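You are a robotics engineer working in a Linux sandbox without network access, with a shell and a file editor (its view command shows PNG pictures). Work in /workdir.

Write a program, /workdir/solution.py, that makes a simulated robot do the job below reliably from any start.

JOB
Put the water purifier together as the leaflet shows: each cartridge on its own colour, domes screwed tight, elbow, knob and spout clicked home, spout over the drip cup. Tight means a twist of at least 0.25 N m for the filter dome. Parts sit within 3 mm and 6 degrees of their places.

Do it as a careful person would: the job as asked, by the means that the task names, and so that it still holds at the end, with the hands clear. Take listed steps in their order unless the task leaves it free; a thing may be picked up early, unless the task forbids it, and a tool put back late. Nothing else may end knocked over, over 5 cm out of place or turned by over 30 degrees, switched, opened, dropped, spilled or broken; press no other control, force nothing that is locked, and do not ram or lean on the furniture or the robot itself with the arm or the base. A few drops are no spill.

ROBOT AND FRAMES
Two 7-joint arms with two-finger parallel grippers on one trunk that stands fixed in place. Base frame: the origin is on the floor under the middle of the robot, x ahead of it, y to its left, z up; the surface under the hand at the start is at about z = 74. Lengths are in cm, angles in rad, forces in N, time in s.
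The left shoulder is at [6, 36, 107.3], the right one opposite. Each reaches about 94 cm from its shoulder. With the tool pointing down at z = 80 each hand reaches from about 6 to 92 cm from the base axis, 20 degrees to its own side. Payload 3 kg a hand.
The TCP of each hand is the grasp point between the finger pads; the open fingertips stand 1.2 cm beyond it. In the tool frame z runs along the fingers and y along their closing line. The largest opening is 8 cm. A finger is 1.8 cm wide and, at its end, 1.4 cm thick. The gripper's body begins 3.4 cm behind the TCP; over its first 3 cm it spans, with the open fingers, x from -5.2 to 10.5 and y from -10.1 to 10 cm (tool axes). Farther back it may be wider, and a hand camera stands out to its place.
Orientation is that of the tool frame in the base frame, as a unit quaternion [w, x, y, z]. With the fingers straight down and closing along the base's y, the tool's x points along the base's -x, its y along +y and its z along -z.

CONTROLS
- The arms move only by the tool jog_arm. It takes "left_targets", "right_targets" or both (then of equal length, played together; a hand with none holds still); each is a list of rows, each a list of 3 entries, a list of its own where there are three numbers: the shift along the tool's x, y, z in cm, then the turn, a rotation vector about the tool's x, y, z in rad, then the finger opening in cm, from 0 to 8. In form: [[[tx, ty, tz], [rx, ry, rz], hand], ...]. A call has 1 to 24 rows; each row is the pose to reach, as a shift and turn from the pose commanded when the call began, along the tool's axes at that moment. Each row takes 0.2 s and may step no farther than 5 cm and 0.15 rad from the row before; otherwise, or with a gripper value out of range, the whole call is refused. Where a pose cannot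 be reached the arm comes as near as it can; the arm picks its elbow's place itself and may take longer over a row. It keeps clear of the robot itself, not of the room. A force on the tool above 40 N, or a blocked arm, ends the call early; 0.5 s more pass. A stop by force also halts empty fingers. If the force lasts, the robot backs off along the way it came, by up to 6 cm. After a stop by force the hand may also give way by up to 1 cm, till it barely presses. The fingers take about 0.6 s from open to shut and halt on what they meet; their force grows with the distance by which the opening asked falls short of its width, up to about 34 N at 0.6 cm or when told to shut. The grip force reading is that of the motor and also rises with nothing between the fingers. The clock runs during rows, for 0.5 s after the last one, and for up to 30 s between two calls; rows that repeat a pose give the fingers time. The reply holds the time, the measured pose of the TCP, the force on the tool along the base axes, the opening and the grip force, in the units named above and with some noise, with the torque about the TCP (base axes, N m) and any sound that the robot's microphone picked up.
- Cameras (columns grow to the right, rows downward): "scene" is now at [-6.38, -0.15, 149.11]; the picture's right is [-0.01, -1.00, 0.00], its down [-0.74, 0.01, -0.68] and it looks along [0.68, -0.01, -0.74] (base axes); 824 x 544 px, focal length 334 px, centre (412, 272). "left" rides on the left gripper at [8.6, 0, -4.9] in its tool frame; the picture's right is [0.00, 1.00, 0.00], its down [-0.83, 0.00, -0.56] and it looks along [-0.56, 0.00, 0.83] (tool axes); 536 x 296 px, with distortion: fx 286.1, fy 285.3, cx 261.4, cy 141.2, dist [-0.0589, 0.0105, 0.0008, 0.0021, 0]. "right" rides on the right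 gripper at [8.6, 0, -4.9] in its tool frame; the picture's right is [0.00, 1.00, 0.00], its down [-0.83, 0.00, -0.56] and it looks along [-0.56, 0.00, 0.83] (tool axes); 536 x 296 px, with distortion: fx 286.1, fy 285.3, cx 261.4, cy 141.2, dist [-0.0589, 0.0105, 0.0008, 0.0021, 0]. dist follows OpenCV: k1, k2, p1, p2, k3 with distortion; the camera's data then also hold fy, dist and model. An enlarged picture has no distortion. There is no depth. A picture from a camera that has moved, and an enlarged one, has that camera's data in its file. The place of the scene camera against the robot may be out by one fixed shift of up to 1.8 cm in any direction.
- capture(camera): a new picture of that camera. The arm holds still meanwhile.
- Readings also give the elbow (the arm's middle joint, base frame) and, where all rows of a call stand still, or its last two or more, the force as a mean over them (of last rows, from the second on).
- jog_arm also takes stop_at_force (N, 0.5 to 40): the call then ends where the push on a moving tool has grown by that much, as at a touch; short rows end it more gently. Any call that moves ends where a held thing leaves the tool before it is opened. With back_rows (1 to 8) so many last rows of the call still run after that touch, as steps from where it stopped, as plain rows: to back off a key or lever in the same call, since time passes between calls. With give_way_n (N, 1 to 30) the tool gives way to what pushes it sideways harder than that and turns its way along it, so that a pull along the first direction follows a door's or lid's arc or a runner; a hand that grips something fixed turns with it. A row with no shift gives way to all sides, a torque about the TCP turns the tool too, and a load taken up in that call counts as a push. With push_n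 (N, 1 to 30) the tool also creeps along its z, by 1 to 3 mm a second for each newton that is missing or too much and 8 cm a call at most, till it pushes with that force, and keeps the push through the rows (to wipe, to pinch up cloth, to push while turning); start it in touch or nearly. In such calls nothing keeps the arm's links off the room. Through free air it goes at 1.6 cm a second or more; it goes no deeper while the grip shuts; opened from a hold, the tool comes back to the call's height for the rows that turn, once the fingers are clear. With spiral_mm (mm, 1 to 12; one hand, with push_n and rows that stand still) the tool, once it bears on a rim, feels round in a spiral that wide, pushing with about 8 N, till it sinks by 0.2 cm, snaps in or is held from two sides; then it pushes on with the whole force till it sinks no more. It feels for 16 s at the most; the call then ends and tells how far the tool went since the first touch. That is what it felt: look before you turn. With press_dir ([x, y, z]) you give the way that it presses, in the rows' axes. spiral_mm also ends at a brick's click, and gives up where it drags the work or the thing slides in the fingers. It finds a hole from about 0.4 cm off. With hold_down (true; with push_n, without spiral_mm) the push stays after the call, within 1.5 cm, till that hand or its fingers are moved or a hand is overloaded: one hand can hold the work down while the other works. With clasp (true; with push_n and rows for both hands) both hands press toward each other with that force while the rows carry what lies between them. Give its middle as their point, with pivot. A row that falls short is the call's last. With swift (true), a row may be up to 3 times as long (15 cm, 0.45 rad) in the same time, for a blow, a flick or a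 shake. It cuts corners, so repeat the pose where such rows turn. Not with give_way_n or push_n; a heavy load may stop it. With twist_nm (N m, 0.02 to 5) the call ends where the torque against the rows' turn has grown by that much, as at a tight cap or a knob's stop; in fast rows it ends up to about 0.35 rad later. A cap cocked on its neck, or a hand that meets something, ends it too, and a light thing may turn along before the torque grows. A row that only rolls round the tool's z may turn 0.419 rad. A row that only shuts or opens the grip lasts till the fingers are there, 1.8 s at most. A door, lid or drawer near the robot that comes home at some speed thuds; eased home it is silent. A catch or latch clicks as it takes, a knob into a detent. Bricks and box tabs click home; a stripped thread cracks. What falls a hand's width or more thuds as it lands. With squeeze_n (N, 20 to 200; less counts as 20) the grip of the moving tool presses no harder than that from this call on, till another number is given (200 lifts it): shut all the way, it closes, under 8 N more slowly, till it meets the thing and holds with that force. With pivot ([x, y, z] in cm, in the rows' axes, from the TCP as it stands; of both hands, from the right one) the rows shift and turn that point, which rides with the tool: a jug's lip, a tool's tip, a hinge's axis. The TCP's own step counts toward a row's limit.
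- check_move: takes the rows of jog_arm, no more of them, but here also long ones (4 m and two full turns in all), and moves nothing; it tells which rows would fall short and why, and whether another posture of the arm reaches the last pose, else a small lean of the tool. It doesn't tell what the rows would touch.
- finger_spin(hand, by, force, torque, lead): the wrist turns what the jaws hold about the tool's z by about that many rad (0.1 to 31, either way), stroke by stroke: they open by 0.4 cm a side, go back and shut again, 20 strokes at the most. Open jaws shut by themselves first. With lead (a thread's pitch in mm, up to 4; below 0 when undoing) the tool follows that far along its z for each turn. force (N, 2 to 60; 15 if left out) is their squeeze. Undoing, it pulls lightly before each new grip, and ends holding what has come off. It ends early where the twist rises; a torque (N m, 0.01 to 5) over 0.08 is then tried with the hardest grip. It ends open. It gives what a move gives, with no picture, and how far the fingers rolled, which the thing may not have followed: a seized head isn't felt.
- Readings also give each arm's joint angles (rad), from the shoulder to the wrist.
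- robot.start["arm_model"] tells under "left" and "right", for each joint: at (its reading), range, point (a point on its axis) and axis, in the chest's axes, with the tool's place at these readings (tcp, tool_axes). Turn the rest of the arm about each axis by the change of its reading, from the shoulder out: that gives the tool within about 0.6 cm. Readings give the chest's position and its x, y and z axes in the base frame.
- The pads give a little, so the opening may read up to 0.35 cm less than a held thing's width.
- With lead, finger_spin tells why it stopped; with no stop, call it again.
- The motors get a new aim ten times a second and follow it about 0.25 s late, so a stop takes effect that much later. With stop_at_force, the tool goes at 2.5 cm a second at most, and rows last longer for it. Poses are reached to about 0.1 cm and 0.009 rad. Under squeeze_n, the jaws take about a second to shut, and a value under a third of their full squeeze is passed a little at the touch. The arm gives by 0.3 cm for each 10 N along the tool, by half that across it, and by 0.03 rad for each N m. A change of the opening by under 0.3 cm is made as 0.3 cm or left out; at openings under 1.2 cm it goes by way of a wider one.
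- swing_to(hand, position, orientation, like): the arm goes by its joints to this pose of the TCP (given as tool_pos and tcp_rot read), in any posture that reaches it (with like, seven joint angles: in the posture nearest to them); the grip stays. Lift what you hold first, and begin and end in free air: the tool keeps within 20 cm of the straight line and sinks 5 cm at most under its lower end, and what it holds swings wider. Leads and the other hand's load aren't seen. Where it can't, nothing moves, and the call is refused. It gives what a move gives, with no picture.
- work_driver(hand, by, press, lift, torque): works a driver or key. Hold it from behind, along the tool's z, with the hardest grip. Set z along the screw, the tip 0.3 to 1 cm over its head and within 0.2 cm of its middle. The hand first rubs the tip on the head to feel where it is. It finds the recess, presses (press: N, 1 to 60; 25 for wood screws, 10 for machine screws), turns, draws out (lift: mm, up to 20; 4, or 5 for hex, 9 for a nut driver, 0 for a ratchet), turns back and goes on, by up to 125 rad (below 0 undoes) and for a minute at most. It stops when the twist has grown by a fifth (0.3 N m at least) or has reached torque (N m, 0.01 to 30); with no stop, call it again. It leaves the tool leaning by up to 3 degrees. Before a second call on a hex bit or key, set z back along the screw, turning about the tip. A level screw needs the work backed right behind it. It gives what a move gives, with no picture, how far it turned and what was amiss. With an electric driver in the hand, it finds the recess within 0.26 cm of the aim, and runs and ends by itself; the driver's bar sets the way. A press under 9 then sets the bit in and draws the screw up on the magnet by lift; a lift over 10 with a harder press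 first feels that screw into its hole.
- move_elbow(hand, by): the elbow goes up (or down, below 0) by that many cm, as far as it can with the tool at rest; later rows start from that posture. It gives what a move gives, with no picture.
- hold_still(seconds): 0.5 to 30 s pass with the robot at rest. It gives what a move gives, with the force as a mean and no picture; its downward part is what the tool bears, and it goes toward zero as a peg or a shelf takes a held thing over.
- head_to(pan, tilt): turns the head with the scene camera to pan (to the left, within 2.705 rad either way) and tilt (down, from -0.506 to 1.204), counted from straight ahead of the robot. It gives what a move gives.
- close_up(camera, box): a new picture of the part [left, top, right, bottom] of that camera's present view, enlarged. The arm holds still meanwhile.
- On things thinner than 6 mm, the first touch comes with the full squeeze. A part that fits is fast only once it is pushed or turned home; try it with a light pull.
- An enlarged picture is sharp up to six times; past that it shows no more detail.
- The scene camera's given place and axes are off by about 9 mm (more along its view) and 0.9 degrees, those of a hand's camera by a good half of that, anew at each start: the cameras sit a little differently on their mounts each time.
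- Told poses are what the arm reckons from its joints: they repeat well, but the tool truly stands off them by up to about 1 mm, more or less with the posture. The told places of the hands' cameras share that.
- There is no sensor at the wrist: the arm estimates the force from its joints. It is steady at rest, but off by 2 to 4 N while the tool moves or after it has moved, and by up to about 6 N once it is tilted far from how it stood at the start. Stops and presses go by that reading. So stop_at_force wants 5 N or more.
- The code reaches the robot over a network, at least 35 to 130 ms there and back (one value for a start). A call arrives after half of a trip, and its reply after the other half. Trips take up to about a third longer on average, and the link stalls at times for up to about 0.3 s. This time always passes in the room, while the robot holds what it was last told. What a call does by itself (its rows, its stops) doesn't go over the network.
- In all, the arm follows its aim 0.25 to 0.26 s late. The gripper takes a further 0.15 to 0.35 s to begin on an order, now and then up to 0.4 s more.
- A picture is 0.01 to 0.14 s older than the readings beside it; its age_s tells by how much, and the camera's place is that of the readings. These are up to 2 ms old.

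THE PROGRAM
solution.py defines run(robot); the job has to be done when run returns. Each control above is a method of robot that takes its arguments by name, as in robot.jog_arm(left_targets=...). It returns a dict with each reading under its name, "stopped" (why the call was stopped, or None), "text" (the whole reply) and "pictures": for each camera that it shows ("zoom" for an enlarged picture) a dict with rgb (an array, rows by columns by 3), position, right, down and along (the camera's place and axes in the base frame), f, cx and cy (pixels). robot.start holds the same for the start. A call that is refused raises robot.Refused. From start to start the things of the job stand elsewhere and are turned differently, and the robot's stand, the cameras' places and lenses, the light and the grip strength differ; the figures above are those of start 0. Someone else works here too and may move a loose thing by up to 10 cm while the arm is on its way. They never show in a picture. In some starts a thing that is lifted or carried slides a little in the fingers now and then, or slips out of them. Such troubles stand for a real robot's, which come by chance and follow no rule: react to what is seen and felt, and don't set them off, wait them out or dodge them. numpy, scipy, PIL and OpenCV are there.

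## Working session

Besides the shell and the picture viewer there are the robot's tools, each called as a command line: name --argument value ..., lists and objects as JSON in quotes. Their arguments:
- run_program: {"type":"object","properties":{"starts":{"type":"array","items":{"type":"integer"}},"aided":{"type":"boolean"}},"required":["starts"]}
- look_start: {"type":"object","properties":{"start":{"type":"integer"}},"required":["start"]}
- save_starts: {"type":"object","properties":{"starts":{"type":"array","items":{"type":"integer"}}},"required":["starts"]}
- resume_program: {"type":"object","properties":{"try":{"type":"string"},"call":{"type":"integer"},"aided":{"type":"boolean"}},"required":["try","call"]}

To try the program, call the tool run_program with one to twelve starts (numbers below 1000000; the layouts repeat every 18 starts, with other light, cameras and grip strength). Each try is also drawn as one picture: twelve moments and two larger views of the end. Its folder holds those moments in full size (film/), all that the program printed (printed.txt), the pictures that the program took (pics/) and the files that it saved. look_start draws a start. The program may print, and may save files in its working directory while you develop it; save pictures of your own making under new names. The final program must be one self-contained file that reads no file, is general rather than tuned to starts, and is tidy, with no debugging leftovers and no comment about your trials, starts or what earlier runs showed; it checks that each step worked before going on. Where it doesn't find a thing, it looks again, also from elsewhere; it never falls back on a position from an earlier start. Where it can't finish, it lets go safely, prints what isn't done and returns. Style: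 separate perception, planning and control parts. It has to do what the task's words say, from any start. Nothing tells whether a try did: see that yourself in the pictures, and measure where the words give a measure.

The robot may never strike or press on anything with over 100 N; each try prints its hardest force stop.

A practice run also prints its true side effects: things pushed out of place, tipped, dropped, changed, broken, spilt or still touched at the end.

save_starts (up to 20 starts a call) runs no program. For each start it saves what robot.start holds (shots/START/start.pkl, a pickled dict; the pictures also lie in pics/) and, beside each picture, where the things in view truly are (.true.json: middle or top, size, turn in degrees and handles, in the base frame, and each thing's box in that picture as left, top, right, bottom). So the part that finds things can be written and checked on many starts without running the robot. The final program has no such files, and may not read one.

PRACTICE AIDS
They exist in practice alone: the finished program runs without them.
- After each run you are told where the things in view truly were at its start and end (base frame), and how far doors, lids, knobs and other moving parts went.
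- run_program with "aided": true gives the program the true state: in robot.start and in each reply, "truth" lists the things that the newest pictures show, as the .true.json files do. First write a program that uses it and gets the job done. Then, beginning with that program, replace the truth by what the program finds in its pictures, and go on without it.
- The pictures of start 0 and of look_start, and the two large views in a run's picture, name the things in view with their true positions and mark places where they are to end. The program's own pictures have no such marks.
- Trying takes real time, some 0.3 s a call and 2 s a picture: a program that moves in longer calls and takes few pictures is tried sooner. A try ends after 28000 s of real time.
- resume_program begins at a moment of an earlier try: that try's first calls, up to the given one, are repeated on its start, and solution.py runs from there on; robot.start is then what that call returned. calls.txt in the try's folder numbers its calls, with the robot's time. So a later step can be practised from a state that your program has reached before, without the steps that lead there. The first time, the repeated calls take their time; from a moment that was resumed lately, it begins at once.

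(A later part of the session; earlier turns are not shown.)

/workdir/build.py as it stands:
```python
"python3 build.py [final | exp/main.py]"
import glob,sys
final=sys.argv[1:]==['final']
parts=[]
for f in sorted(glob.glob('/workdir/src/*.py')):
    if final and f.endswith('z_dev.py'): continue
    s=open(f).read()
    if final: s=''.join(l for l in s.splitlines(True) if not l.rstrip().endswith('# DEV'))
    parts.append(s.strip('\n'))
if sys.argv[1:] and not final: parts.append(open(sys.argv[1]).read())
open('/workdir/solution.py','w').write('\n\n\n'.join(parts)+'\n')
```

```bash
cd /workdir; wc -l src/*
```

```text
   105 src/a_maths.py
   216 src/b_shape.py
   277 src/c_parts.py
   179 src/d_view.py
   222 src/e_fit.py
   141 src/f_arm.py
   400 src/g_world.py
   518 src/h_plan.py
   143 src/h_tactics.py
   222 src/i_rig.py
   299 src/j_sight.py
   288 src/k_skills.py
   138 src/l_job.py
    72 src/z_dev.py
  3220 total
```

```bash
cd /workdir; ls runs/046_start114 | head -30; grep -v REL runs/046_start114/log.txt | cut -c1-200 | tail -40; cat runs/046_start114/printed.txt | tail -30 | cut -c1-220
```

```text
calls.txt
film
film.png
log.txt
m
pics
printed.txt
solution.py
v
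 169     jog_a r 9 {'stop_at_force': 8.0} [56.75, -31.85, 80.65] F [-0.5, -0.2, 3.0] w 1.05 M -0.17 
 169 left 0.00 [ 0.08 -0.01]
 172     jog_a r 1 {'stop_at_force': 8.0} [56.78, -31.76, 80.62] F [-0.1, -0.3, 0.3] w 1.05 M -0.16 
 172 home True left -0.03
 175     jog_a r 2 {'squeeze_n': 200} [56.78, -31.76, 80.62] F [-0.2, -0.4, -0.2] w 1.05 M -0.16 
 179     jog_a r 2  [56.78, -31.77, 80.62] F [-0.1, -0.4, -0.5] w 3.03 M -0.16 
 183     jog_a r 2 {'squeeze_n': 200} [56.78, -31.76, 80.62] F [0.1, -0.6, -0.5] w 1.05 M -0.16 
 187     jog_a r 2  [56.78, -31.77, 80.62] F [0.0, -0.5, -0.4] w 3.03 M -0.14 
 193     jog_a r 2 {'squeeze_n': 20} [56.78, -31.77, 80.62] F [0.0, -0.4, -0.3] w 1.09 M -0.16 
 196     jog_a r 2  [56.78, -31.77, 80.62] F [-0.2, -0.4, -0.4] w 2.99 M -0.16 
 202     jog_a r 2 {'squeeze_n': 20} [56.78, -31.76, 80.62] F [-0.2, -0.4, -0.5] w 1.09 M -0.16 
 206     jog_a r 2  [56.78, -31.76, 80.62] F [-0.4, -0.6, -0.6] w 2.99 M -0.17 
 210     jog_a r 2 {'squeeze_n': 200} [56.78, -31.77, 80.62] F [-0.2, -0.5, -0.4] w 1.05 M -0.16 
 214     jog_a r 2  [56.78, -31.77, 80.62] F [-0.2, -0.3, -0.5] w 1.43 M -0.17 
 216     jog_a r 2  [56.78, -31.76, 80.62] F [0.1, -0.4, -0.6] w 3.03 M -0.17 
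 220     jog_a r 2 {'squeeze_n': 200} [56.78, -31.77, 80.62] F [0.1, -0.4, -0.4] w 1.05 M -0.16 
 224     jog_a r 2  [56.78, -31.77, 80.62] F [0.1, -0.4, -0.4] w 1.43 M -0.17 
 225     jog_a r 2  [56.78, -31.77, 80.62] F [-0.1, -0.6, -0.6] w 3.03 M -0.16 
 231     jog_a r 2 {'squeeze_n': 20} [56.78, -31.77, 80.62] F [-0.1, -0.4, -0.6] w 1.09 M -0.17 
 235     jog_a r 2  [56.78, -31.77, 80.62] F [-0.1, -0.5, -0.5] w 1.5 M -0.17 
 237     jog_a r 2  [56.78, -31.77, 80.62] F [-0.2, -0.4, -0.6] w 2.99 M -0.16 
 242     jog_a r 2 {'squeeze_n': 20} [56.78, -31.77, 80.62] F [0.0, -0.6, -0.6] w 1.09 M -0.15 
 247     jog_a r 2  [56.78, -31.77, 80.62] F [-0.2, -0.6, -0.5] w 1.5 M -0.17 
 248     jog_a r 2  [56.78, -31.77, 80.62] F [0.2, -0.4, -0.5] w 2.99 M -0.17 
 252     jog_a r 2 {'squeeze_n': 200} [56.78, -31.77, 80.62] F [-0.1, -0.7, -0.6] w 1.05 M -0.15 
 256     jog_a r 2  [56.78, -31.77, 80.62] F [0.0, -0.5, -0.4] w 3.03 M -0.16 
 262     jog_a r 2 {'squeeze_n': 20} [56.78, -31.76, 80.62] F [-0.2, -0.6, -0.6] w 1.09 M -0.16 
 266     jog_a r 2  [56.78, -31.77, 80.62] F [0.0, -0.6, -0.6] w 2.99 M -0.17 
 270     jog_a r 2 {'squeeze_n': 200} [56.78, -31.77, 80.62] F [0.0, -0.4, -0.5] w 1.05 M -0.16 
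 274     jog_a r 2  [56.78, -31.77, 80.62] F [-0.2, -0.4, -0.6] w 1.43 M -0.15 
 277     jog_a r 2  [56.78, -31.77, 80.62] F [-0.1, -0.6, -0.7] w 3.03 M -0.15 
 283     jog_a r 2 {'squeeze_n': 20} [56.78, -31.77, 80.62] F [-0.1, -0.4, -0.5] w 1.09 M -0.18 
 287     jog_a r 2  [56.78, -31.77, 80.62] F [-0.1, -0.4, -0.4] w 1.5 M -0.17 
 289     jog_a r 2  [56.78, -31.77, 80.62] F [0.1, -0.4, -0.5] w 2.99 M -0.18 
 291     jog_a r 2  [56.78, -31.77, 80.62] F [-0.1, -0.5, -0.6] w 2.99 M -0.17 
 293     jog_a r 3  [56.73, -31.73, 82.03] F [-1.7, -0.3, -0.5] w 2.99 M -0.03 
 295     jog_a r 4  [56.79, -31.86, 91.27] F [-1.3, -0.2, -1.0] w 2.99 M -0.2 
 300     jog_a r 11  [57.04, -33.64, 91.13] F [-0.4, 0.4, -0.1] w 2.99 M -0.19 
 301 seat #50 purifier base 0.29 sh0.28 sn0.88 e8809779 [61.95, -27.53, 77.1] tilt 0 moved [-0.03, 0.01, -0.0, 0.0, 0.0, 0.01]
 301 check #50 drip grid 0.68 sh1.00 sn0.89 e8888896 [56.83, -31.78, 79.04] tilt 0 moved [-0.02, 0.01, -0.04, 0.41, 0.28, 0.12]
```

```bash
cd /workdir; cat src/k_skills.py src/l_job.py
```

```text
# ======================================================================================
# Control: picking, placing and fastening
# ======================================================================================

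HOVER = 1.0                      # height over a seat at which a part is lined up with it
FIRM_PUSHES = (26.0, 33.0)       # N
TIGHT = 0.4                      # N m; the 0.25 that a dome needs, and a margin
MOST_STROKES = 60


class Skills:
    """What one hand does with one part. Each skill checks its result, and raises a Setback if that is wrong."""

    def __init__(self, rig, world, planner, sight):
        self.rig, self.world, self.planner, self.sight = rig, world, planner, sight
        self.last_visit = None

    # ---- Coming and going ----

    def approach(self, visit, thing, height, target):
        """Takes the hand through the air and, if its target is still there, down till it is that high over a visit."""
        rig, planner, hand = self.rig, self.planner, visit.hand
        self.last_visit, way = visit, planner.way_down(hand, visit)
        entry = rig.arms[hand].follow(paced(way[::-1], 3.0), visit.posture)[0][-1]
        rig.travel(planner, hand, entry, lambda posture: planner.can_follow(hand, way, posture, thing))
        if not planner.can_follow(hand, way, rig.posture(hand), thing):
            raise Setback(f"the {hand} arm cannot come down from where it is")
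        if target:
            self.sight.confirm(hand, target)
        if not rig.loads[hand]:
            rig.openings[hand] = visit.grip.opening
        rig.move(hand, [*way[:2], raised(way[2], height)], CAREFUL)

    def withdraw(self, hand, back=0.0):
        """Backs the hand off along its fingers, and raises it over the parts."""
        rig = self.rig
        start = backed(rig.aims[hand], back)
        above, entry = self.planner.aloft(start, self.planner.swept_balls(hand))
        rig.move(hand, [start, raised(start, min(1.5, above[2, 3] - start[2, 3]))], 0.6)
        rig.move(hand, [above, entry], 2.5)
        self.last_visit = None

    # ---- Picking ----

    def reach_for(self, visit, thing):
        rig, hand = self.rig, visit.hand
        self.approach(visit, thing, 3.0, thing)
        self.sight.confirm(hand, thing)
        rig.lead(hand, [backed(visit.tool, visit.grip.back), visit.tool], 0.4, stop_at_force=TOUCH)
        if rig.miss(hand, visit.tool) > 0.3:
            raise Setback(f"the fingers met something on their way to the {thing.kind.name}")

    def grasp(self, visit, thing):
        self.reach_for(visit, thing)
        self.rig.set_fingers(visit.hand, 0.0, squeeze_n=thing.kind.squeeze)
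        if not self.rig.holds(visit.hand, visit.grip):
            raise Setback(f"the fingers missed the {thing.kind.name}")
        self.rig.loads[visit.hand] = Load(thing, visit.grip, inverse(visit.tool) @ unspun(visit.part, thing.pose))

    def pick(self, visit, thing):
        self.grasp(visit, thing)
        self.withdraw(visit.hand)
        self.rig.heard = ""
        self.sight.measure_load(visit.hand)
        self.sight.watch(visit.hand)

    # ---- Drawing things over the table ----

    def stroke(self, visit, thing, berth):
        """Sets the shut fingertips on the part and strokes it toward the berth; it goes about half as far."""
        rig, hand = self.rig, visit.hand
        self.approach(visit, thing, 1.5, thing)
        if rig.feel(hand, raised(visit.tool, -1.3), 5.0) < -1.15:
            raise Setback(f"the fingertips missed the {thing.kind.name}")
        rig.rub(hand, berth.rest @ inverse(thing.pose) @ rig.aims[hand], 6.0)
        thing.pose = blend(thing.pose, berth.rest, [0.55])[0]
        self.planner.failed.append(visit.tool)
        self.withdraw(hand)

    def shove(self, visit, thing, berth):
        """Sets the shut fingertips down behind the part and pushes it toward the berth, as far as it goes easily."""
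        rig, hand, shift = self.rig, visit.hand, (berth.rest - thing.pose)[:3, 3]
        self.reach_for(visit, thing)
        rig.lead(hand, [pose(shift) @ visit.tool], 0.25, stop_at_force=TOUCH)
        gone = (rig.tool(hand) - visit.tool)[:3, 3] @ unit(shift)
        onward = pose(max(gone - RUN_UP, 0) * unit(shift))
        thing.pose = onward @ thing.pose
        self.planner.failed.append(visit.tool)
        rig.lead(hand, [onward @ visit.tool], 0.4)
        self.withdraw(hand)

    def drag(self, visit, thing, berth):
        """Pinches the part lightly, however it comes to lie between the fingers, and drags it to the berth."""
        rig, hand = self.rig, visit.hand
        self.reach_for(visit, thing)
        rig.set_fingers(hand, 0.0, squeeze_n=20)
        end = berth.rest @ inverse(thing.pose) @ visit.tool
        if rig.width(hand) < 0.3 or not rig.lead(hand, [end], 0.4, stop_at_force=15.0):
            raise Setback(f"the {thing.kind.name} does not come along")
        thing.pose = berth.rest
        rig.set_fingers(hand, visit.grip.opening)
        self.withdraw(hand, visit.grip.back)

    def haul(self, visit, base, berth):
        """Draws the base over the table by one of its necks."""
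        rig, hand = self.rig, visit.hand
        self.grasp(visit, base)
        try:
            rig.lead(hand, [berth.rest @ inverse(base.pose) @ visit.tool], 0.2, stop_at_force=30.0)
        finally:
            self.let_go(hand, rig.tool(hand), berth)
        self.sight.measure_base(hand, 1.0)

    # ---- Placing ----

    def line_up(self, hand, place, seat, height):
        """Brings the load exactly over a place on its seat; returns the tool's pose that puts it there."""
        rig = self.rig
        self.sight.measure_load(hand)
        if seat:
            self.sight.measure_seat(hand, seat, (seat.pose @ place)[:3, 3])
        load, target = rig.loads[hand], seat.pose @ place if seat else place
        if load.thing.kind.shape.fold > 1:
            target = unspun(target, rig.tool(hand) @ load.frame)
        tool = target @ inverse(load.frame)
        rig.trim(hand, raised(tool, height))
        return tool

    def lower(self, visit, berth):
        """Lowers the load till it touches its berth, and makes sure that it has gone in."""
        rig, hand, seat = self.rig, visit.hand, berth.seat
        thing, entry = rig.loads[hand].thing, min(berth.depth, 1.6)
        place, inside = inverse(seat.pose) @ visit.part if seat else visit.part, max(0.3, entry - 0.3) if seat else 0.8
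        self.approach(visit, thing, berth.depth + HOVER + (0.5 if seat else 1.5), seat)
        tool = self.line_up(hand, place, seat, berth.depth + HOVER)
        if berth.depth > entry:
            if rig.feel(hand, raised(tool, HOVER), stride=0.4) > 0.3:
                raise Setback(f"the {thing.kind.name} does not pass over what is under it")
            tool = self.line_up(hand, place, seat, HOVER)
        for attempt in range(3):
            if rig.feel(hand, raised(tool, -0.1)) >= inside and attempt and seat:
                rig.rub(hand, rig.aims[hand], TOUCH, spiral_mm=4)
                tool = raised(rig.tool(hand), -rig.height_over(hand, tool))
            say('left %.2f' % rig.height_over(hand, tool), (rig.tool(hand) - tool)[:2, 3].round(2))  # DEV
            rig.check_load(hand)
            may_stick = attempt and thing.kind is STOPPER        # it would pull its cartridge up with it
            if rig.height_over(hand, tool) < inside or may_stick:
                return tool
            rig.move(hand, [raised(tool, entry + HOVER)], 0.6)
            tool = self.line_up(hand, place, seat, entry + HOVER)
        raise Setback(f"the {thing.kind.name} does not go in")

    def deliver(self, hand, berths):
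        """Lowers the load into the best of the berths; returns the tool's pose there, and that berth."""
        visit, berth = self.planner.placing(hand, berths) if berths else (None, None)
        if visit is None:
            raise Setback(f"the {self.rig.loads[hand].thing.kind.name} cannot be put there as it is held")
        return self.lower(visit, berth), berth

    def centre(self, hand, tool, berth):
        """Shifts the load, and with it a seat that has play, to the berth's middle; returns the tool's pose there."""
        shift = pose((berth.release - tool @ self.rig.loads[hand].frame)[:3, 3] * (1, 1, 0))
        self.rig.lead(hand, [shift @ tool], 0.2, stop_at_force=TOUCH)
        self.world.move(berth.seat, shift @ berth.seat.pose)
        return shift @ tool

    def let_go(self, hand, tool, berth):
        """Leaves the load, which has been brought to its berth by that pose of the tool."""
        rig = self.rig
        (thing, grip, frame), rig.loads[hand] = rig.loads[hand], None
        self.world.move(thing, berth.rest @ inverse(berth.release) @ tool @ frame)
        rig.set_fingers(hand, grip.opening)
        self.withdraw(hand, grip.back)

    def carry(self, visit, thing, berth):
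        self.pick(visit, thing)
        self.let_go(visit.hand, *self.deliver(visit.hand, [berth]))

    def put_down(self, hand):
        """Leaves the load on a free part of the table, or failing that on whatever is under it."""
        rig, planner, thing = self.rig, self.planner, self.rig.loads[hand].thing
        for berths in (planner.berths(thing, [[hand]], False), planner.berths(thing, [[hand]], True),
                       planner.makeshifts(hand)):
            try:
                tool, berth = self.deliver(hand, berths)
                break
            except Setback:
                self.withdraw(hand)
        else:
            rig.feel(hand, raised(rig.aims[hand], TABLE_Z - rig.aims[hand][2, 3]), stride=0.5)
            tool, berth = rig.tool(hand), Berth(np.eye(4), np.eye(4))
        self.let_go(hand, tool, berth)

    # ---- Fastening; each tells whether the load is home ----

    def settle(self, hand, tool):
        return self.rig.height_over(hand, tool) < 0.3

    def push(self, hand, tool):
        for force, gap in zip(FIRM_PUSHES, (0.08, 0.2)):
            if self.rig.height_over(hand, tool) > gap:
                self.rig.press(hand, tool, force)
        return self.settle(hand, tool)

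    def click(self, hand, tool):
        for force in FIRM_PUSHES:
            if "snap" not in self.rig.heard:
                self.rig.press(hand, tool, force)
        return "snap" in self.rig.heard

    def screw(self, hand, tool):
        """A dome that gets tight before it is down sits askew or on something, and is undone again."""
        rig, load = self.rig, self.rig.loads[hand]
        rig.feel(hand, raised(rig.aims[hand], -0.6))
        due = min(DOME_SINK + rig.height_over(hand, tool), THREAD)
        upright = unspun(pose((*(tool @ load.frame)[:2, 3], rig.tool(hand)[2, 3])) @ DOWN, rig.tool(hand))
        sunk, tight = self.wind(hand, upright, due + 0.4)
        say('screwed %.2f of %.2f' % (sunk, due), tight)  # DEV
        if tight and sunk > due - 0.25:
            return True
        self.wind(hand, raised(upright, -sunk), -THREAD)
        return False

    def wind(self, hand, upright, depth):
        """Turns the load stroke by stroke till it has sunk or risen so far, or is tight; returns both findings."""
        rig, sunk, inward, stiff = self.rig, 0.0, depth > 0, False
        first, last = sorted(self.planner.roll_range(hand, upright), reverse=not inward)
        for _ in range(MOST_STROKES):
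            rig.loosen_grip(hand)
            rig.roll(hand, first - rig.roll_from(hand, upright))
            rig.trim(hand, raised(upright, -sunk) @ spin(first))
            if stiff and self.tighten(hand):
                return sunk, True
            rig.set_fingers(hand, 0.0, squeeze_n=20 if inward else 200)
            rig.check_load(hand)
            gripped = rig.tool(hand)
            easy = rig.roll(hand, last - rig.roll_from(hand, upright), LEAD, twist_nm=TIGHT if inward else 5.0)
            sunk += LEAD * (rig.roll_from(hand, upright) - first)
            upright = pose(((gripped + rig.tool(hand)) / 2 - upright)[:3, 3] * (1, 1, 0)) @ upright  # the axis as felt
            stiff = inward and (not easy or sunk > depth - 0.35)
            if abs(sunk) > abs(depth):
                break
        return sunk, False

    def tighten(self, hand):
        """Twists the load in tiny steps and lets go; tells whether it came to resist as a tight dome does.

        The torque reading drifts, so the twist is taken as what the reading loses when the fingers open.
        """
        rig, idle = self.rig, self.rig.twist(hand)
        rig.set_fingers(hand, 0.0, squeeze_n=200)
        for _ in range(24):
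            if rig.twist(hand) < idle + 1.4 * TIGHT:
                rig.roll(hand, 0.016)
        held = rig.twist(hand)
        rig.loosen_grip(hand)
        say('twist %.2f' % (held - rig.twist(hand)), idle, held)  # DEV
        return held - rig.twist(hand) > TIGHT

    # ---- After a setback ----

    def unseat(self, hand):
        """Lifts the load out of its seat if a light pull will do; tells whether it did."""
        rig, start = self.rig, self.rig.aims[hand]
        loose = rig.lead(hand, [raised(start, 1.5)], 0.2, stop_at_force=TOUCH)
        if not loose:
            rig.lead(hand, [start], 0.2)
        return loose

    def recover(self):
        """Gets both hands up in the air, and empty."""
        rig, hand, back = self.rig, self.rig.busy_hand, 0.0
        if hand is None:
            return
        if self.last_visit:
            self.planner.failed.append(self.last_visit.tool)
            back = self.last_visit.grip.back * (rig.miss(hand, self.last_visit.tool) < 3)
        if load := rig.loads[hand]:
            rig.set_fingers(hand, 0.0)
            width, load.thing.score = rig.width(hand), 0.0
            rig.loads[hand] = load._replace(grip=load.grip._replace(width=width)) if width > 0.2 else None
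            if not rig.loads[hand]:
                self.world.things.remove(load.thing)
        if not rig.loads[hand] and rig.openings[hand] < 1:
            rig.set_fingers(hand, min(rig.width(hand) + 1.3, 8.0))
        self.withdraw(hand, 0.0 if rig.loads[hand] else back)
        if rig.loads[hand]:
            self.put_down(hand)
# ======================================================================================
# The job: the leaflet's steps, one after the other
# ======================================================================================

PATIENCE = 7               # setbacks that one step may suffer
MOST_MOVES = 24            # moves that one step may take


class Job:
    def __init__(self, robot):
        self.rig, self.world = Rig(robot), World()
        DEVLOG['world'], DEVLOG['job'] = self.world, self  # DEV
        self.planner = Planner(self.world, self.rig)
        self.sight = Sight(self.rig, self.world, self.planner)
        self.skills = Skills(self.rig, self.world, self.planner, self.sight)
        self.tactics = None

    def measured_move(self, step, goal):
        """The next move, planned after a close look at the part that it concerns."""
        measured = [self.world.the(BASE)]
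        while True:
            move = self.tactics.next_move(step, goal)
            things = [move.thing] if move else self.tactics.loose(step.kind)
            thing = next((thing for thing in things if thing not in measured), None)
            if thing is None and move is None:
                raise Setback(f"no {step.kind.name} can be " + ("taken to its place" if things else "seen"))
            if thing is None:
                return move
            self.sight.refresh(thing, move and move.visit)
            measured.append(thing)

    def advance(self, step):
        """Makes one move toward the step's end."""
        goal = self.tactics.goal_of(step)
        for part in self.tactics.hanging(step, goal) if step.fasten == "settle" else ():
            self.sight.refresh(part, None)
            if self.tactics.lodged(part, goal.rest):
                part.pose = goal.rest
                if self.sits(part, step):
                    return
        move = self.measured_move(step, goal)
        log_plan(step, *move[:4], goal, move.skill)  # DEV
        if move.berth is goal:
            self.fit(step, move.thing, move.visit, goal)
        else:
            getattr(self.skills, move.skill)(move.visit, move.thing, move.berth)

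    def sits(self, part, step):
        """Counts the step as done by the part if a close look bears that out."""
        part.home, part.score = step, 0.0
        self.sight.check_seat(part)
        return part.home is step

    def fit(self, step, part, visit, goal):
        """Brings the part to its seat unless it is in it already, takes it home, and checks that it sits there."""
        skills, hand = self.skills, visit.hand
        lodged = step.fasten != "settle" and self.tactics.lodged(part, goal.release)
        if lodged:
            skills.grasp(visit, part)
            tool = raised(visit.tool, goal.release[2, 3] - visit.part[2, 3])
        else:
            skills.pick(visit, part)
            tool, _ = skills.deliver(hand, [goal])
            if step.seat:
                tool = skills.centre(hand, tool, self.tactics.goal_of(step))
        try:
            home = getattr(skills, step.fasten)(hand, tool)
            home = home or (lodged and skills.settle(hand, raised(tool, -step.sink)))
        except Setback:
            home = lodged = False
        say('home', home, 'left %.2f' % self.rig.height_over(hand, tool))  # DEV
        if lodged and not home and skills.unseat(hand):
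            self.world.doubt_all_under(part)
            raise Setback(f"the {part.kind.name} does not go home, and is taken out again")
        skills.let_go(hand, tool, goal)
        if not (home and self.sits(part, step)):
            raise Setback(f"the {part.kind.name} is not home")

    def look_round(self):
        """Surveys the table; if that fails, again with the head turned aside."""
        pan, tilt = self.rig.readings["head pan, tilt"]
        for aside in (0.0, -0.25, 0.25):
            try:
                if aside:
                    self.rig.call("head_to", pan=pan + aside, tilt=tilt)
                self.sight.survey()
                self.tactics = Tactics(self.world, self.planner)
                snapshot(self, 'world.pkl')  # DEV
                return
            except Setback as setback:
                print(f"Setback: {setback}.")

    def assemble(self):
        """Works through the steps, and ends with a look at the whole. After a setback it takes stock first."""
        moves, setbacks, reviewed, shaken = Counter(), Counter(), False, False
        while self.tactics.open_steps() or not reviewed:
            step = next(iter(self.tactics.open_steps()), None)
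            if setbacks[id(step)] > PATIENCE or moves[id(step)] > MOST_MOVES:
                return
            try:
                if shaken or step is None:
                    self.skills.recover()
                    self.sight.review()
                    reviewed, shaken = True, False
                else:
                    reviewed = False
                    moves[id(step)] += 1
                    self.advance(step)
            except Exception as setback:
                print(f"Setback: {setback}.")
                log_setback(setback)  # DEV
                setbacks[id(step)] += 1
                shaken = True

    def leave(self):
        """Lets go of everything, takes the hands clear, and tells what is not done."""
        for action in (self.skills.recover, lambda: self.rig.park(self.planner)):
            try:
                action()
            except Setback as setback:
                print(f"Setback: {setback}.")
        if self.tactics is None:
            print("Nothing is done: the purifier's base could not be measured.")
        elif self.tactics.open_steps():
            print("Not fitted:", ", ".join(step.kind.name for step in self.tactics.open_steps()) + ".")
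        else:
            print("The purifier is put together.")


def run(robot):
    job = Job(robot)
    try:
        job.look_round()
        if job.tactics:
            job.assemble()
    finally:
        job.leave()
        log_end(job)  # DEV
```

```bash
cd /workdir; python3 build.py final; python3 exp/unused.py; cp solution.py exp/old/final_b.py; diff exp/old/final_a.py solution.py; wc -l solution.py; python3 -c "import ast;ast.parse(open('solution.py').read())"; grep -n "DEV\|say(\|pickle\|open(" solution.py | head
```

```text
3147 lines; 0 over 120; 0 over 130
3077c3077
<                 tool = skills.centre(hand, tool, goal)
---
>                 tool = skills.centre(hand, tool, self.tactics.goal_of(step))
3146 solution.py
```

run_program --starts '[206,207,208,209,210,211]' --aided false

```text
start 206: the program ran to its end; ended at 1285 s after 919 calls; force stops 0; side effects: none; picture: runs/047_start206/film.png
truly, at the start (base frame, cm): purifier base middle [73.2, 3.8, 77.1], turned -76.0 degrees; sealing ring middle [51.0, 12.5, 75.7], turned -76.0 degrees; sediment cartridge middle [61.5, 22.4, 78.2], turned 112.0 degrees; cartridge stopper middle [56.3, -9.2, 76.1], turned -76.0 degrees; sealing ring middle [52.8, 5.2, 75.7], turned -76.0 degrees; carbon cartridge middle [53.3, 25.8, 78.2], turned -19.0 degrees; cartridge stopper middle [61.7, -8.0, 75.3], turned -166.0 degrees; sealing ring middle [54.5, -2.1, 75.7], turned -76.0 degrees; mineral cartridge middle [51.8, 36.9, 78.2], turned -67.0 degrees; cartridge stopper middle [72.5, -29.5, 75.3], turned 68.0 degrees; drip cup middle [89.6, -14.9, 74.9], turned 38.0 degrees; drip grid middle [60.7, -33.9, 75.1], turned -59.0 degrees; filter dome middle [68.6, -19.3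, 80.2], turned -88.0 degrees; filter dome middle [78.0, -18.2, 80.2], turned -84.0 degrees; filter dome middle [82.3, -29.1, 76.7], turned 144.0 degrees; hose elbow middle [45.1, 19.8, 75.0], turned 86.0 degrees
truly, at the end (base frame, cm): purifier base middle [68.4, 2.3, 77.1], turned -59.0 degrees; sealing ring middle [77.5, -3.8, 77.0], turned -100.0 degrees; sediment cartridge middle [67.2, 13.3, 82.8], turned 110.0 degrees; sealing ring middle [72.3, 4.8, 77.0], turned -46.0 degrees; carbon cartridge middle [72.3, 4.8, 82.8], turned -13.0 degrees; cartridge stopper middle [67.2, 13.3, 87.4], turned -85.0 degrees; sealing ring middle [67.1, 13.3, 77.0], turned -46.0 degrees; mineral cartridge middle [77.4, -3.8, 82.8], turned 129.0 degrees; cartridge stopper middle [77.5, -3.8, 87.4], turned 150.0 degrees; drip cup middle [89.6, -14.9, 74.9], turned 38.0 degrees; drip grid middle [60.7, -33.9, 75.1], turned -59.0 degrees; filter dome middle [67.2, 13.3, 83.5], turned 61.0 degrees; filter dome middle [72.3, 4.7, 83.5], turned -100.0 degrees; filter dome middle [82.3, -29.1, 76.7], turned 144.0 degrees; hose elbow middle [45.1, 19.8, 75.0], turned 86.0 degrees; curved spout middle [65.5, 35.6, 75.3], turned 27.0 degrees
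Setback: no filter dome can be taken to its place.
Setback: no filter dome can be taken to its place.
Setback: no filter dome can be taken to its place.
Setback: no filter dome can be taken to its place.
Setback: no filter dome can be taken to its place.
Setback: no filter dome can be taken to its place.
Setback: no filter dome can be taken to its place.
Setback: no filter dome can be taken to its place.
Not fitted: filter dome, knob, hose elbow, drip cup, drip grid, spout.

start 207: the program ran to its end; ended at 1642 s after 1074 calls; force stops 0; side effects: none; picture: runs/047_start207/film.png
truly, at the start (base frame, cm): purifier base middle [65.1, -0.9, 77.1], turned -83.0 degrees; sealing ring middle [46.0, 8.6, 75.7], turned -78.0 degrees; sediment cartridge middle [43.0, 28.1, 78.2], turned -109.0 degrees; cartridge stopper middle [80.4, -34.5, 75.2], turned -154.0 degrees; sealing ring middle [47.5, 1.2, 75.7], turned -78.0 degrees; carbon cartridge middle [46.7, 17.7, 78.2], turned 148.0 degrees; cartridge stopper middle [43.2, -13.2, 75.3], turned -49.0 degrees; sealing ring middle [49.1, -6.1, 75.7], turned -78.0 degrees; mineral cartridge middle [56.5, 31.3, 78.2], turned -78.0 degrees; cartridge stopper middle [47.4, -22.3, 75.3], turned 122.0 degrees; drip cup middle [50.0, -39.4, 74.9], turned 89.0 degrees; drip grid middle [57.9, -37.2, 75.1], turned -78.0 degrees; filter dome middle [67.0, -27.4, 76.7], turned 119.0 degrees; filter dome middle [78.6, -25.7, 76.7], turned -171.0 degrees; filter dome middle [91.1, -23.9, 76.7], turned 153.0 degrees; hose elbow middle [81.2, -6.0, 75.0], turned 86.0 degrees
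truly, at the end (base frame, cm): purifier base middle [65.2, -0.8, 77.1], turned -83.0 degrees; sediment cartridge middle [68.4, 9.6, 82.8], turned -68.0 degrees; carbon cartridge middle [69.6, -0.3, 82.8], turned 110.0 degrees; mineral cartridge middle [70.8, -10.2, 82.8], turned 1.0 degrees; drip cup middle [60.4, -5.5, 77.7], turned -156.0 degrees; drip grid middle [60.4, -5.5, 79.1], turned 22.0 degrees; filter dome middle [69.7, -0.3, 83.5], turned 133.0 degrees; filter dome middle [68.5, 9.6, 83.5], turned -168.0 degrees; filter dome middle [70.9, -10.2, 83.5], turned 162.0 degrees; hose elbow middle [58.5, 10.8, 79.3], turned -83.0 degrees; curved spout middle [61.0, -9.9, 83.2], turned -84.0 degrees; tap knob middle [59.4, 3.0, 78.2], turned 170.0 degrees
Setback: the hose elbow has moved.
The purifier is put together.

start 208: the program ran to its end; ended at 1734 s after 1065 calls; force stops 0; side effects: none; picture: runs/047_start208/film.png
truly, at the start (base frame, cm): purifier base middle [59.5, -18.9, 77.1], turned -90.0 degrees; sealing ring middle [37.3, -4.1, 75.7], turned -89.0 degrees; sediment cartridge middle [35.6, 3.5, 78.2], turned -80.0 degrees; cartridge stopper middle [30.4, -23.6, 75.3], turned -119.0 degrees; sealing ring middle [37.4, -11.6, 75.7], turned -89.0 degrees; carbon cartridge middle [45.6, 4.3, 78.2], turned -43.0 degrees; cartridge stopper middle [39.2, -42.7, 75.9], turned 92.0 degrees; sealing ring middle [37.5, -19.1, 75.7], turned -89.0 degrees; mineral cartridge middle [33.7, 14.9, 78.2], turned 78.0 degrees; cartridge stopper middle [28.4, -38.9, 75.3], turned 35.0 degrees; drip cup middle [49.1, -51.9, 74.9], turned 70.0 degrees; drip grid middle [60.3, -40.5, 75.1], turned 135.0 degrees; filter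 dome middle [49.0, -42.8, 76.7], turned 82.0 degrees; filter dome middle [62.2, -51.6, 76.7], turned -54.0 degrees; filter dome middle [75.7, -43.4, 76.7], turned -21.0 degrees; hose elbow middle [68.2, 14.4, 75.0], turned 69.0 degrees
truly, at the end (base frame, cm): purifier base middle [59.4, -18.9, 77.1], turned -89.0 degrees; sediment cartridge middle [63.8, -8.8, 82.8], turned -136.0 degrees; carbon cartridge middle [64.0, -18.9, 82.8], turned -63.0 degrees; mineral cartridge middle [64.1, -28.9, 82.8], turned -5.0 degrees; drip cup middle [54.3, -22.9, 77.7], turned 179.0 degrees; drip grid middle [54.3, -22.9, 79.1], turned 105.0 degrees; filter dome middle [63.9, -8.8, 83.5], turned -72.0 degrees; filter dome middle [64.1, -28.8, 83.5], turned -92.0 degrees; filter dome middle [64.0, -18.8, 83.5], turned 16.0 degrees; hose elbow middle [54.1, -6.6, 79.3], turned -89.0 degrees; curved spout middle [54.3, -27.4, 83.2], turned -88.0 degrees; tap knob middle [54.2, -14.4, 78.2], turned -32.0 degrees
Setback: the right hand did not get where it should (stopped in row 4 (right hand): the held thing left the tool; the commanded pose is now the measured one).
Setback: the right hand did not get where it should (stopped in row 5 (right hand): the held thing left the tool; the commanded pose is now the measured one).
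The purifier is put together.

start 209: the program ran to its end; ended at 1074 s after 602 calls; force stops 1, the hardest at 42 N; side effects: none; picture: runs/047_start209/film.png
truly, at the start (base frame, cm): purifier base middle [72.8, -22.3, 77.1], turned -100.0 degrees; sealing ring middle [57.2, -4.1, 75.7], turned -96.0 degrees; sediment cartridge middle [66.1, 16.2, 78.2], turned 61.0 degrees; cartridge stopper middle [52.7, -40.8, 75.8], turned 17.0 degrees; sealing ring middle [56.4, -11.6, 75.7], turned -96.0 degrees; carbon cartridge middle [72.8, -3.0, 78.2], turned 82.0 degrees; cartridge stopper middle [48.3, -9.6, 75.3], turned 44.0 degrees; sealing ring middle [55.7, -19.1, 75.7], turned -96.0 degrees; mineral cartridge middle [55.9, 4.2, 78.2], turned 1.0 degrees; cartridge stopper middle [75.4, -55.0, 75.3], turned 140.0 degrees; drip cup middle [48.4, -51.8, 74.9], turned -156.0 degrees; drip grid middle [68.7, -50.5, 75.1], turned -30.0 degrees; filter dome middle [67.7, -42.0, 80.2], turned -100.0 degrees; filter dome middle [90.6, -52.2, 76.7], turned 8.0 degrees; filter dome middle [79.5, -47.8, 80.2], turned -123.0 degrees; hose elbow middle [75.7, 11.9, 75.0], turned 83.0 degrees
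truly, at the end (base frame, cm): purifier base middle [72.8, -22.3, 77.1], turned -100.0 degrees; sealing ring middle [77.4, -23.2, 77.0], turned -131.0 degrees; sediment cartridge middle [79.0, -13.3, 82.8], turned 37.0 degrees; cartridge stopper middle [77.4, -23.1, 87.4], turned -28.0 degrees; sealing ring middle [79.0, -13.3, 77.0], turned -101.0 degrees; carbon cartridge middle [77.4, -23.1, 82.8], turned 68.0 degrees; cartridge stopper middle [79.0, -13.3, 87.4], turned 153.0 degrees; sealing ring middle [75.6, -33.0, 77.0], turned -72.0 degrees; mineral cartridge middle [75.7, -33.1, 82.8], turned -69.0 degrees; cartridge stopper middle [85.5, -12.0, 75.2], turned -67.0 degrees; drip cup middle [48.4, -51.8, 74.9], turned -156.0 degrees; drip grid middle [68.7, -50.5, 75.1], turned -30.0 degrees; filter dome middle [67.7, -42.0, 80.2], turned -100.0 degrees; filter dome middle [90.6, -52.2, 76.7], turned 8.0 degrees; filter dome middle [79.5, -47.8, 80.2], turned -123.0 degrees; hose elbow middle [75.7, 11.9, 75.0], turned 83.0 degrees
Setback: the stopper slipped out of the fingers.
Setback: the stopper is not home.
Setback: no stopper can be taken to its place.
Setback: no stopper can be taken to its place.
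Setback: no stopper can be taken to its place.
Setback: no stopper can be taken to its place.
Setback: no stopper can be taken to its place.
Setback: no stopper can be taken to its place.
Setback: no stopper can be taken to its place.
Setback: no stopper can be taken to its place.
Not fitted: stopper, filter dome, filter dome, filter dome, knob, hose elbow, drip cup, drip grid, spout.

start 210: the program ran to its end; ended at 1594 s after 1025 calls; force stops 0; side effects: none; picture: runs/047_start210/film.png
truly, at the start (base frame, cm): purifier base middle [59.7, -3.1, 77.1], turned -75.0 degrees; sealing ring middle [40.2, 5.2, 75.7], turned -77.0 degrees; sediment cartridge middle [45.7, 18.8, 78.2], turned 47.0 degrees; cartridge stopper middle [35.5, -1.0, 75.3], turned -77.0 degrees; sealing ring middle [41.9, -2.1, 75.7], turned -77.0 degrees; carbon cartridge middle [38.6, 26.0, 78.2], turned -137.0 degrees; cartridge stopper middle [38.8, -19.0, 75.2], turned 33.0 degrees; sealing ring middle [43.7, -9.4, 75.7], turned -77.0 degrees; mineral cartridge middle [35.5, -6.8, 78.2], turned -67.0 degrees; cartridge stopper middle [75.6, -35.7, 75.3], turned 134.0 degrees; drip cup middle [64.6, -32.6, 74.9], turned -156.0 degrees; drip grid middle [57.8, -40.4, 75.1], turned 103.0 degrees; filter dome middle [63.7, -24.1, 80.2], turned -104.0 degrees; filter dome middle [73.0, -25.9, 76.7], turned 9.0 degrees; filter dome middle [82.8, -24.7, 76.7], turned -155.0 degrees; hose elbow middle [32.8, 14.2, 75.0], turned 56.0 degrees
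truly, at the end (base frame, cm): purifier base middle [59.6, -3.2, 77.1], turned -75.0 degrees; sediment cartridge middle [61.4, 7.6, 82.8], turned 10.0 degrees; carbon cartridge middle [63.9, -2.0, 82.8], turned 159.0 degrees; mineral cartridge middle [66.5, -11.6, 82.8], turned -161.0 degrees; drip cup middle [55.6, -8.4, 77.7], turned 13.0 degrees; drip grid middle [55.7, -8.4, 79.1], turned -149.0 degrees; filter dome middle [61.4, 7.7, 83.5], turned -95.0 degrees; filter dome middle [64.0, -2.0, 83.5], turned 129.0 degrees; filter dome middle [66.6, -11.6, 83.5], turned 70.0 degrees; hose elbow middle [51.4, 7.4, 79.3], turned -75.0 degrees; curved spout middle [56.8, -12.7, 83.2], turned -75.0 degrees; tap knob middle [53.4, -0.2, 78.2], turned -164.0 degrees
The purifier is put together.

start 211: the program ran to its end; ended at 1730 s after 1095 calls; force stops 0; side effects: none; picture: runs/047_start211/film.png
truly, at the start (base frame, cm): purifier base middle [50.2, -34.9, 77.1], turned -105.0 degrees; sealing ring middle [36.5, -16.5, 75.7], turned -105.0 degrees; sediment cartridge middle [39.7, 0.2, 78.2], turned 90.0 degrees; cartridge stopper middle [32.4, -53.5, 75.3], turned -52.0 degrees; sealing ring middle [34.6, -23.8, 75.7], turned -105.0 degrees; carbon cartridge middle [60.7, -2.1, 78.2], turned 3.0 degrees; cartridge stopper middle [24.6, -38.3, 75.3], turned 180.0 degrees; sealing ring middle [32.7, -31.0, 75.7], turned -105.0 degrees; mineral cartridge middle [40.1, 8.2, 78.2], turned 1.0 degrees; cartridge stopper middle [38.6, -65.1, 75.3], turned 109.0 degrees; drip cup middle [44.1, -69.5, 74.9], turned 75.0 degrees; filter dome middle [70.3, -61.0, 76.7], turned -160.0 degrees; filter dome middle [40.8, -53.3,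 76.7], turned -127.0 degrees; filter dome middle [57.4, -58.6, 80.2], turned -99.0 degrees; hose elbow middle [49.4, -13.6, 75.0], turned -63.0 degrees; curved spout middle [48.7, 5.0, 75.3], turned -108.0 degrees
truly, at the end (base frame, cm): purifier base middle [50.1, -34.8, 77.1], turned -105.0 degrees; sealing ring middle [57.1, -26.2, 77.0], turned -156.0 degrees; sediment cartridge middle [57.0, -26.4, 82.8], turned 38.0 degrees; sealing ring middle [54.5, -36.1, 77.0], turned -160.0 degrees; carbon cartridge middle [54.4, -36.0, 82.8], turned -49.0 degrees; sealing ring middle [52.0, -45.7, 77.0], turned 124.0 degrees; mineral cartridge middle [51.9, -45.6, 82.8], turned -103.0 degrees; drip cup middle [44.1, -37.4, 77.7], turned -180.0 degrees; drip grid middle [44.0, -37.4, 79.1], turned -58.0 degrees; filter dome middle [54.5, -36.0, 83.5], turned 127.0 degrees; filter dome middle [52.0, -45.7, 83.5], turned -175.0 degrees; filter dome middle [57.0, -26.3, 83.5], turned -85.0 degrees; hose elbow middle [48.1, -21.5, 79.3], turned -104.0 degrees; curved spout middle [42.9, -41.7, 83.2], turned -104.0 degrees; tap knob middle [46.2, -29.2, 78.2], turned 63.0 degrees
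Setback: the right arm cannot come down from where it is.
The purifier is put together.
```

```bash
cd /workdir; ls runs/047_start206 runs/047_start209; tail -30 runs/047_start206/calls.txt | cut -c1-200
```

```text
runs/047_start206:
calls.txt
film
film.png
pics
printed.txt
solution.py

runs/047_start209:
calls.txt
film
film.png
pics
printed.txt
solution.py
890 1251.7 s jog_arm
891 1251.7 s close_up
892 1254.3 s jog_arm
893 1254.3 s close_up
894 1255.0 s close_up
895 1256.1 s jog_arm
896 1256.9 s jog_arm
897 1257.6 s jog_arm
898 1262.7 s jog_arm
899 1264.6 s jog_arm
900 1264.6 s capture
901 1264.7 s close_up
902 1264.8 s close_up
903 1264.8 s close_up
904 1264.9 s close_up
905 1265.0 s close_up
906 1265.0 s close_up
907 1265.1 s close_up
908 1265.2 s close_up
909 1265.2 s close_up
910 1271.9 s jog_arm
911 1272.0 s close_up
912 1274.5 s jog_arm
913 1274.5 s close_up
914 1275.1 s close_up
915 1276.3 s jog_arm
916 1277.0 s jog_arm
917 1277.8 s jog_arm
918 1283.0 s jog_arm
919 1284.9 s jog_arm
```

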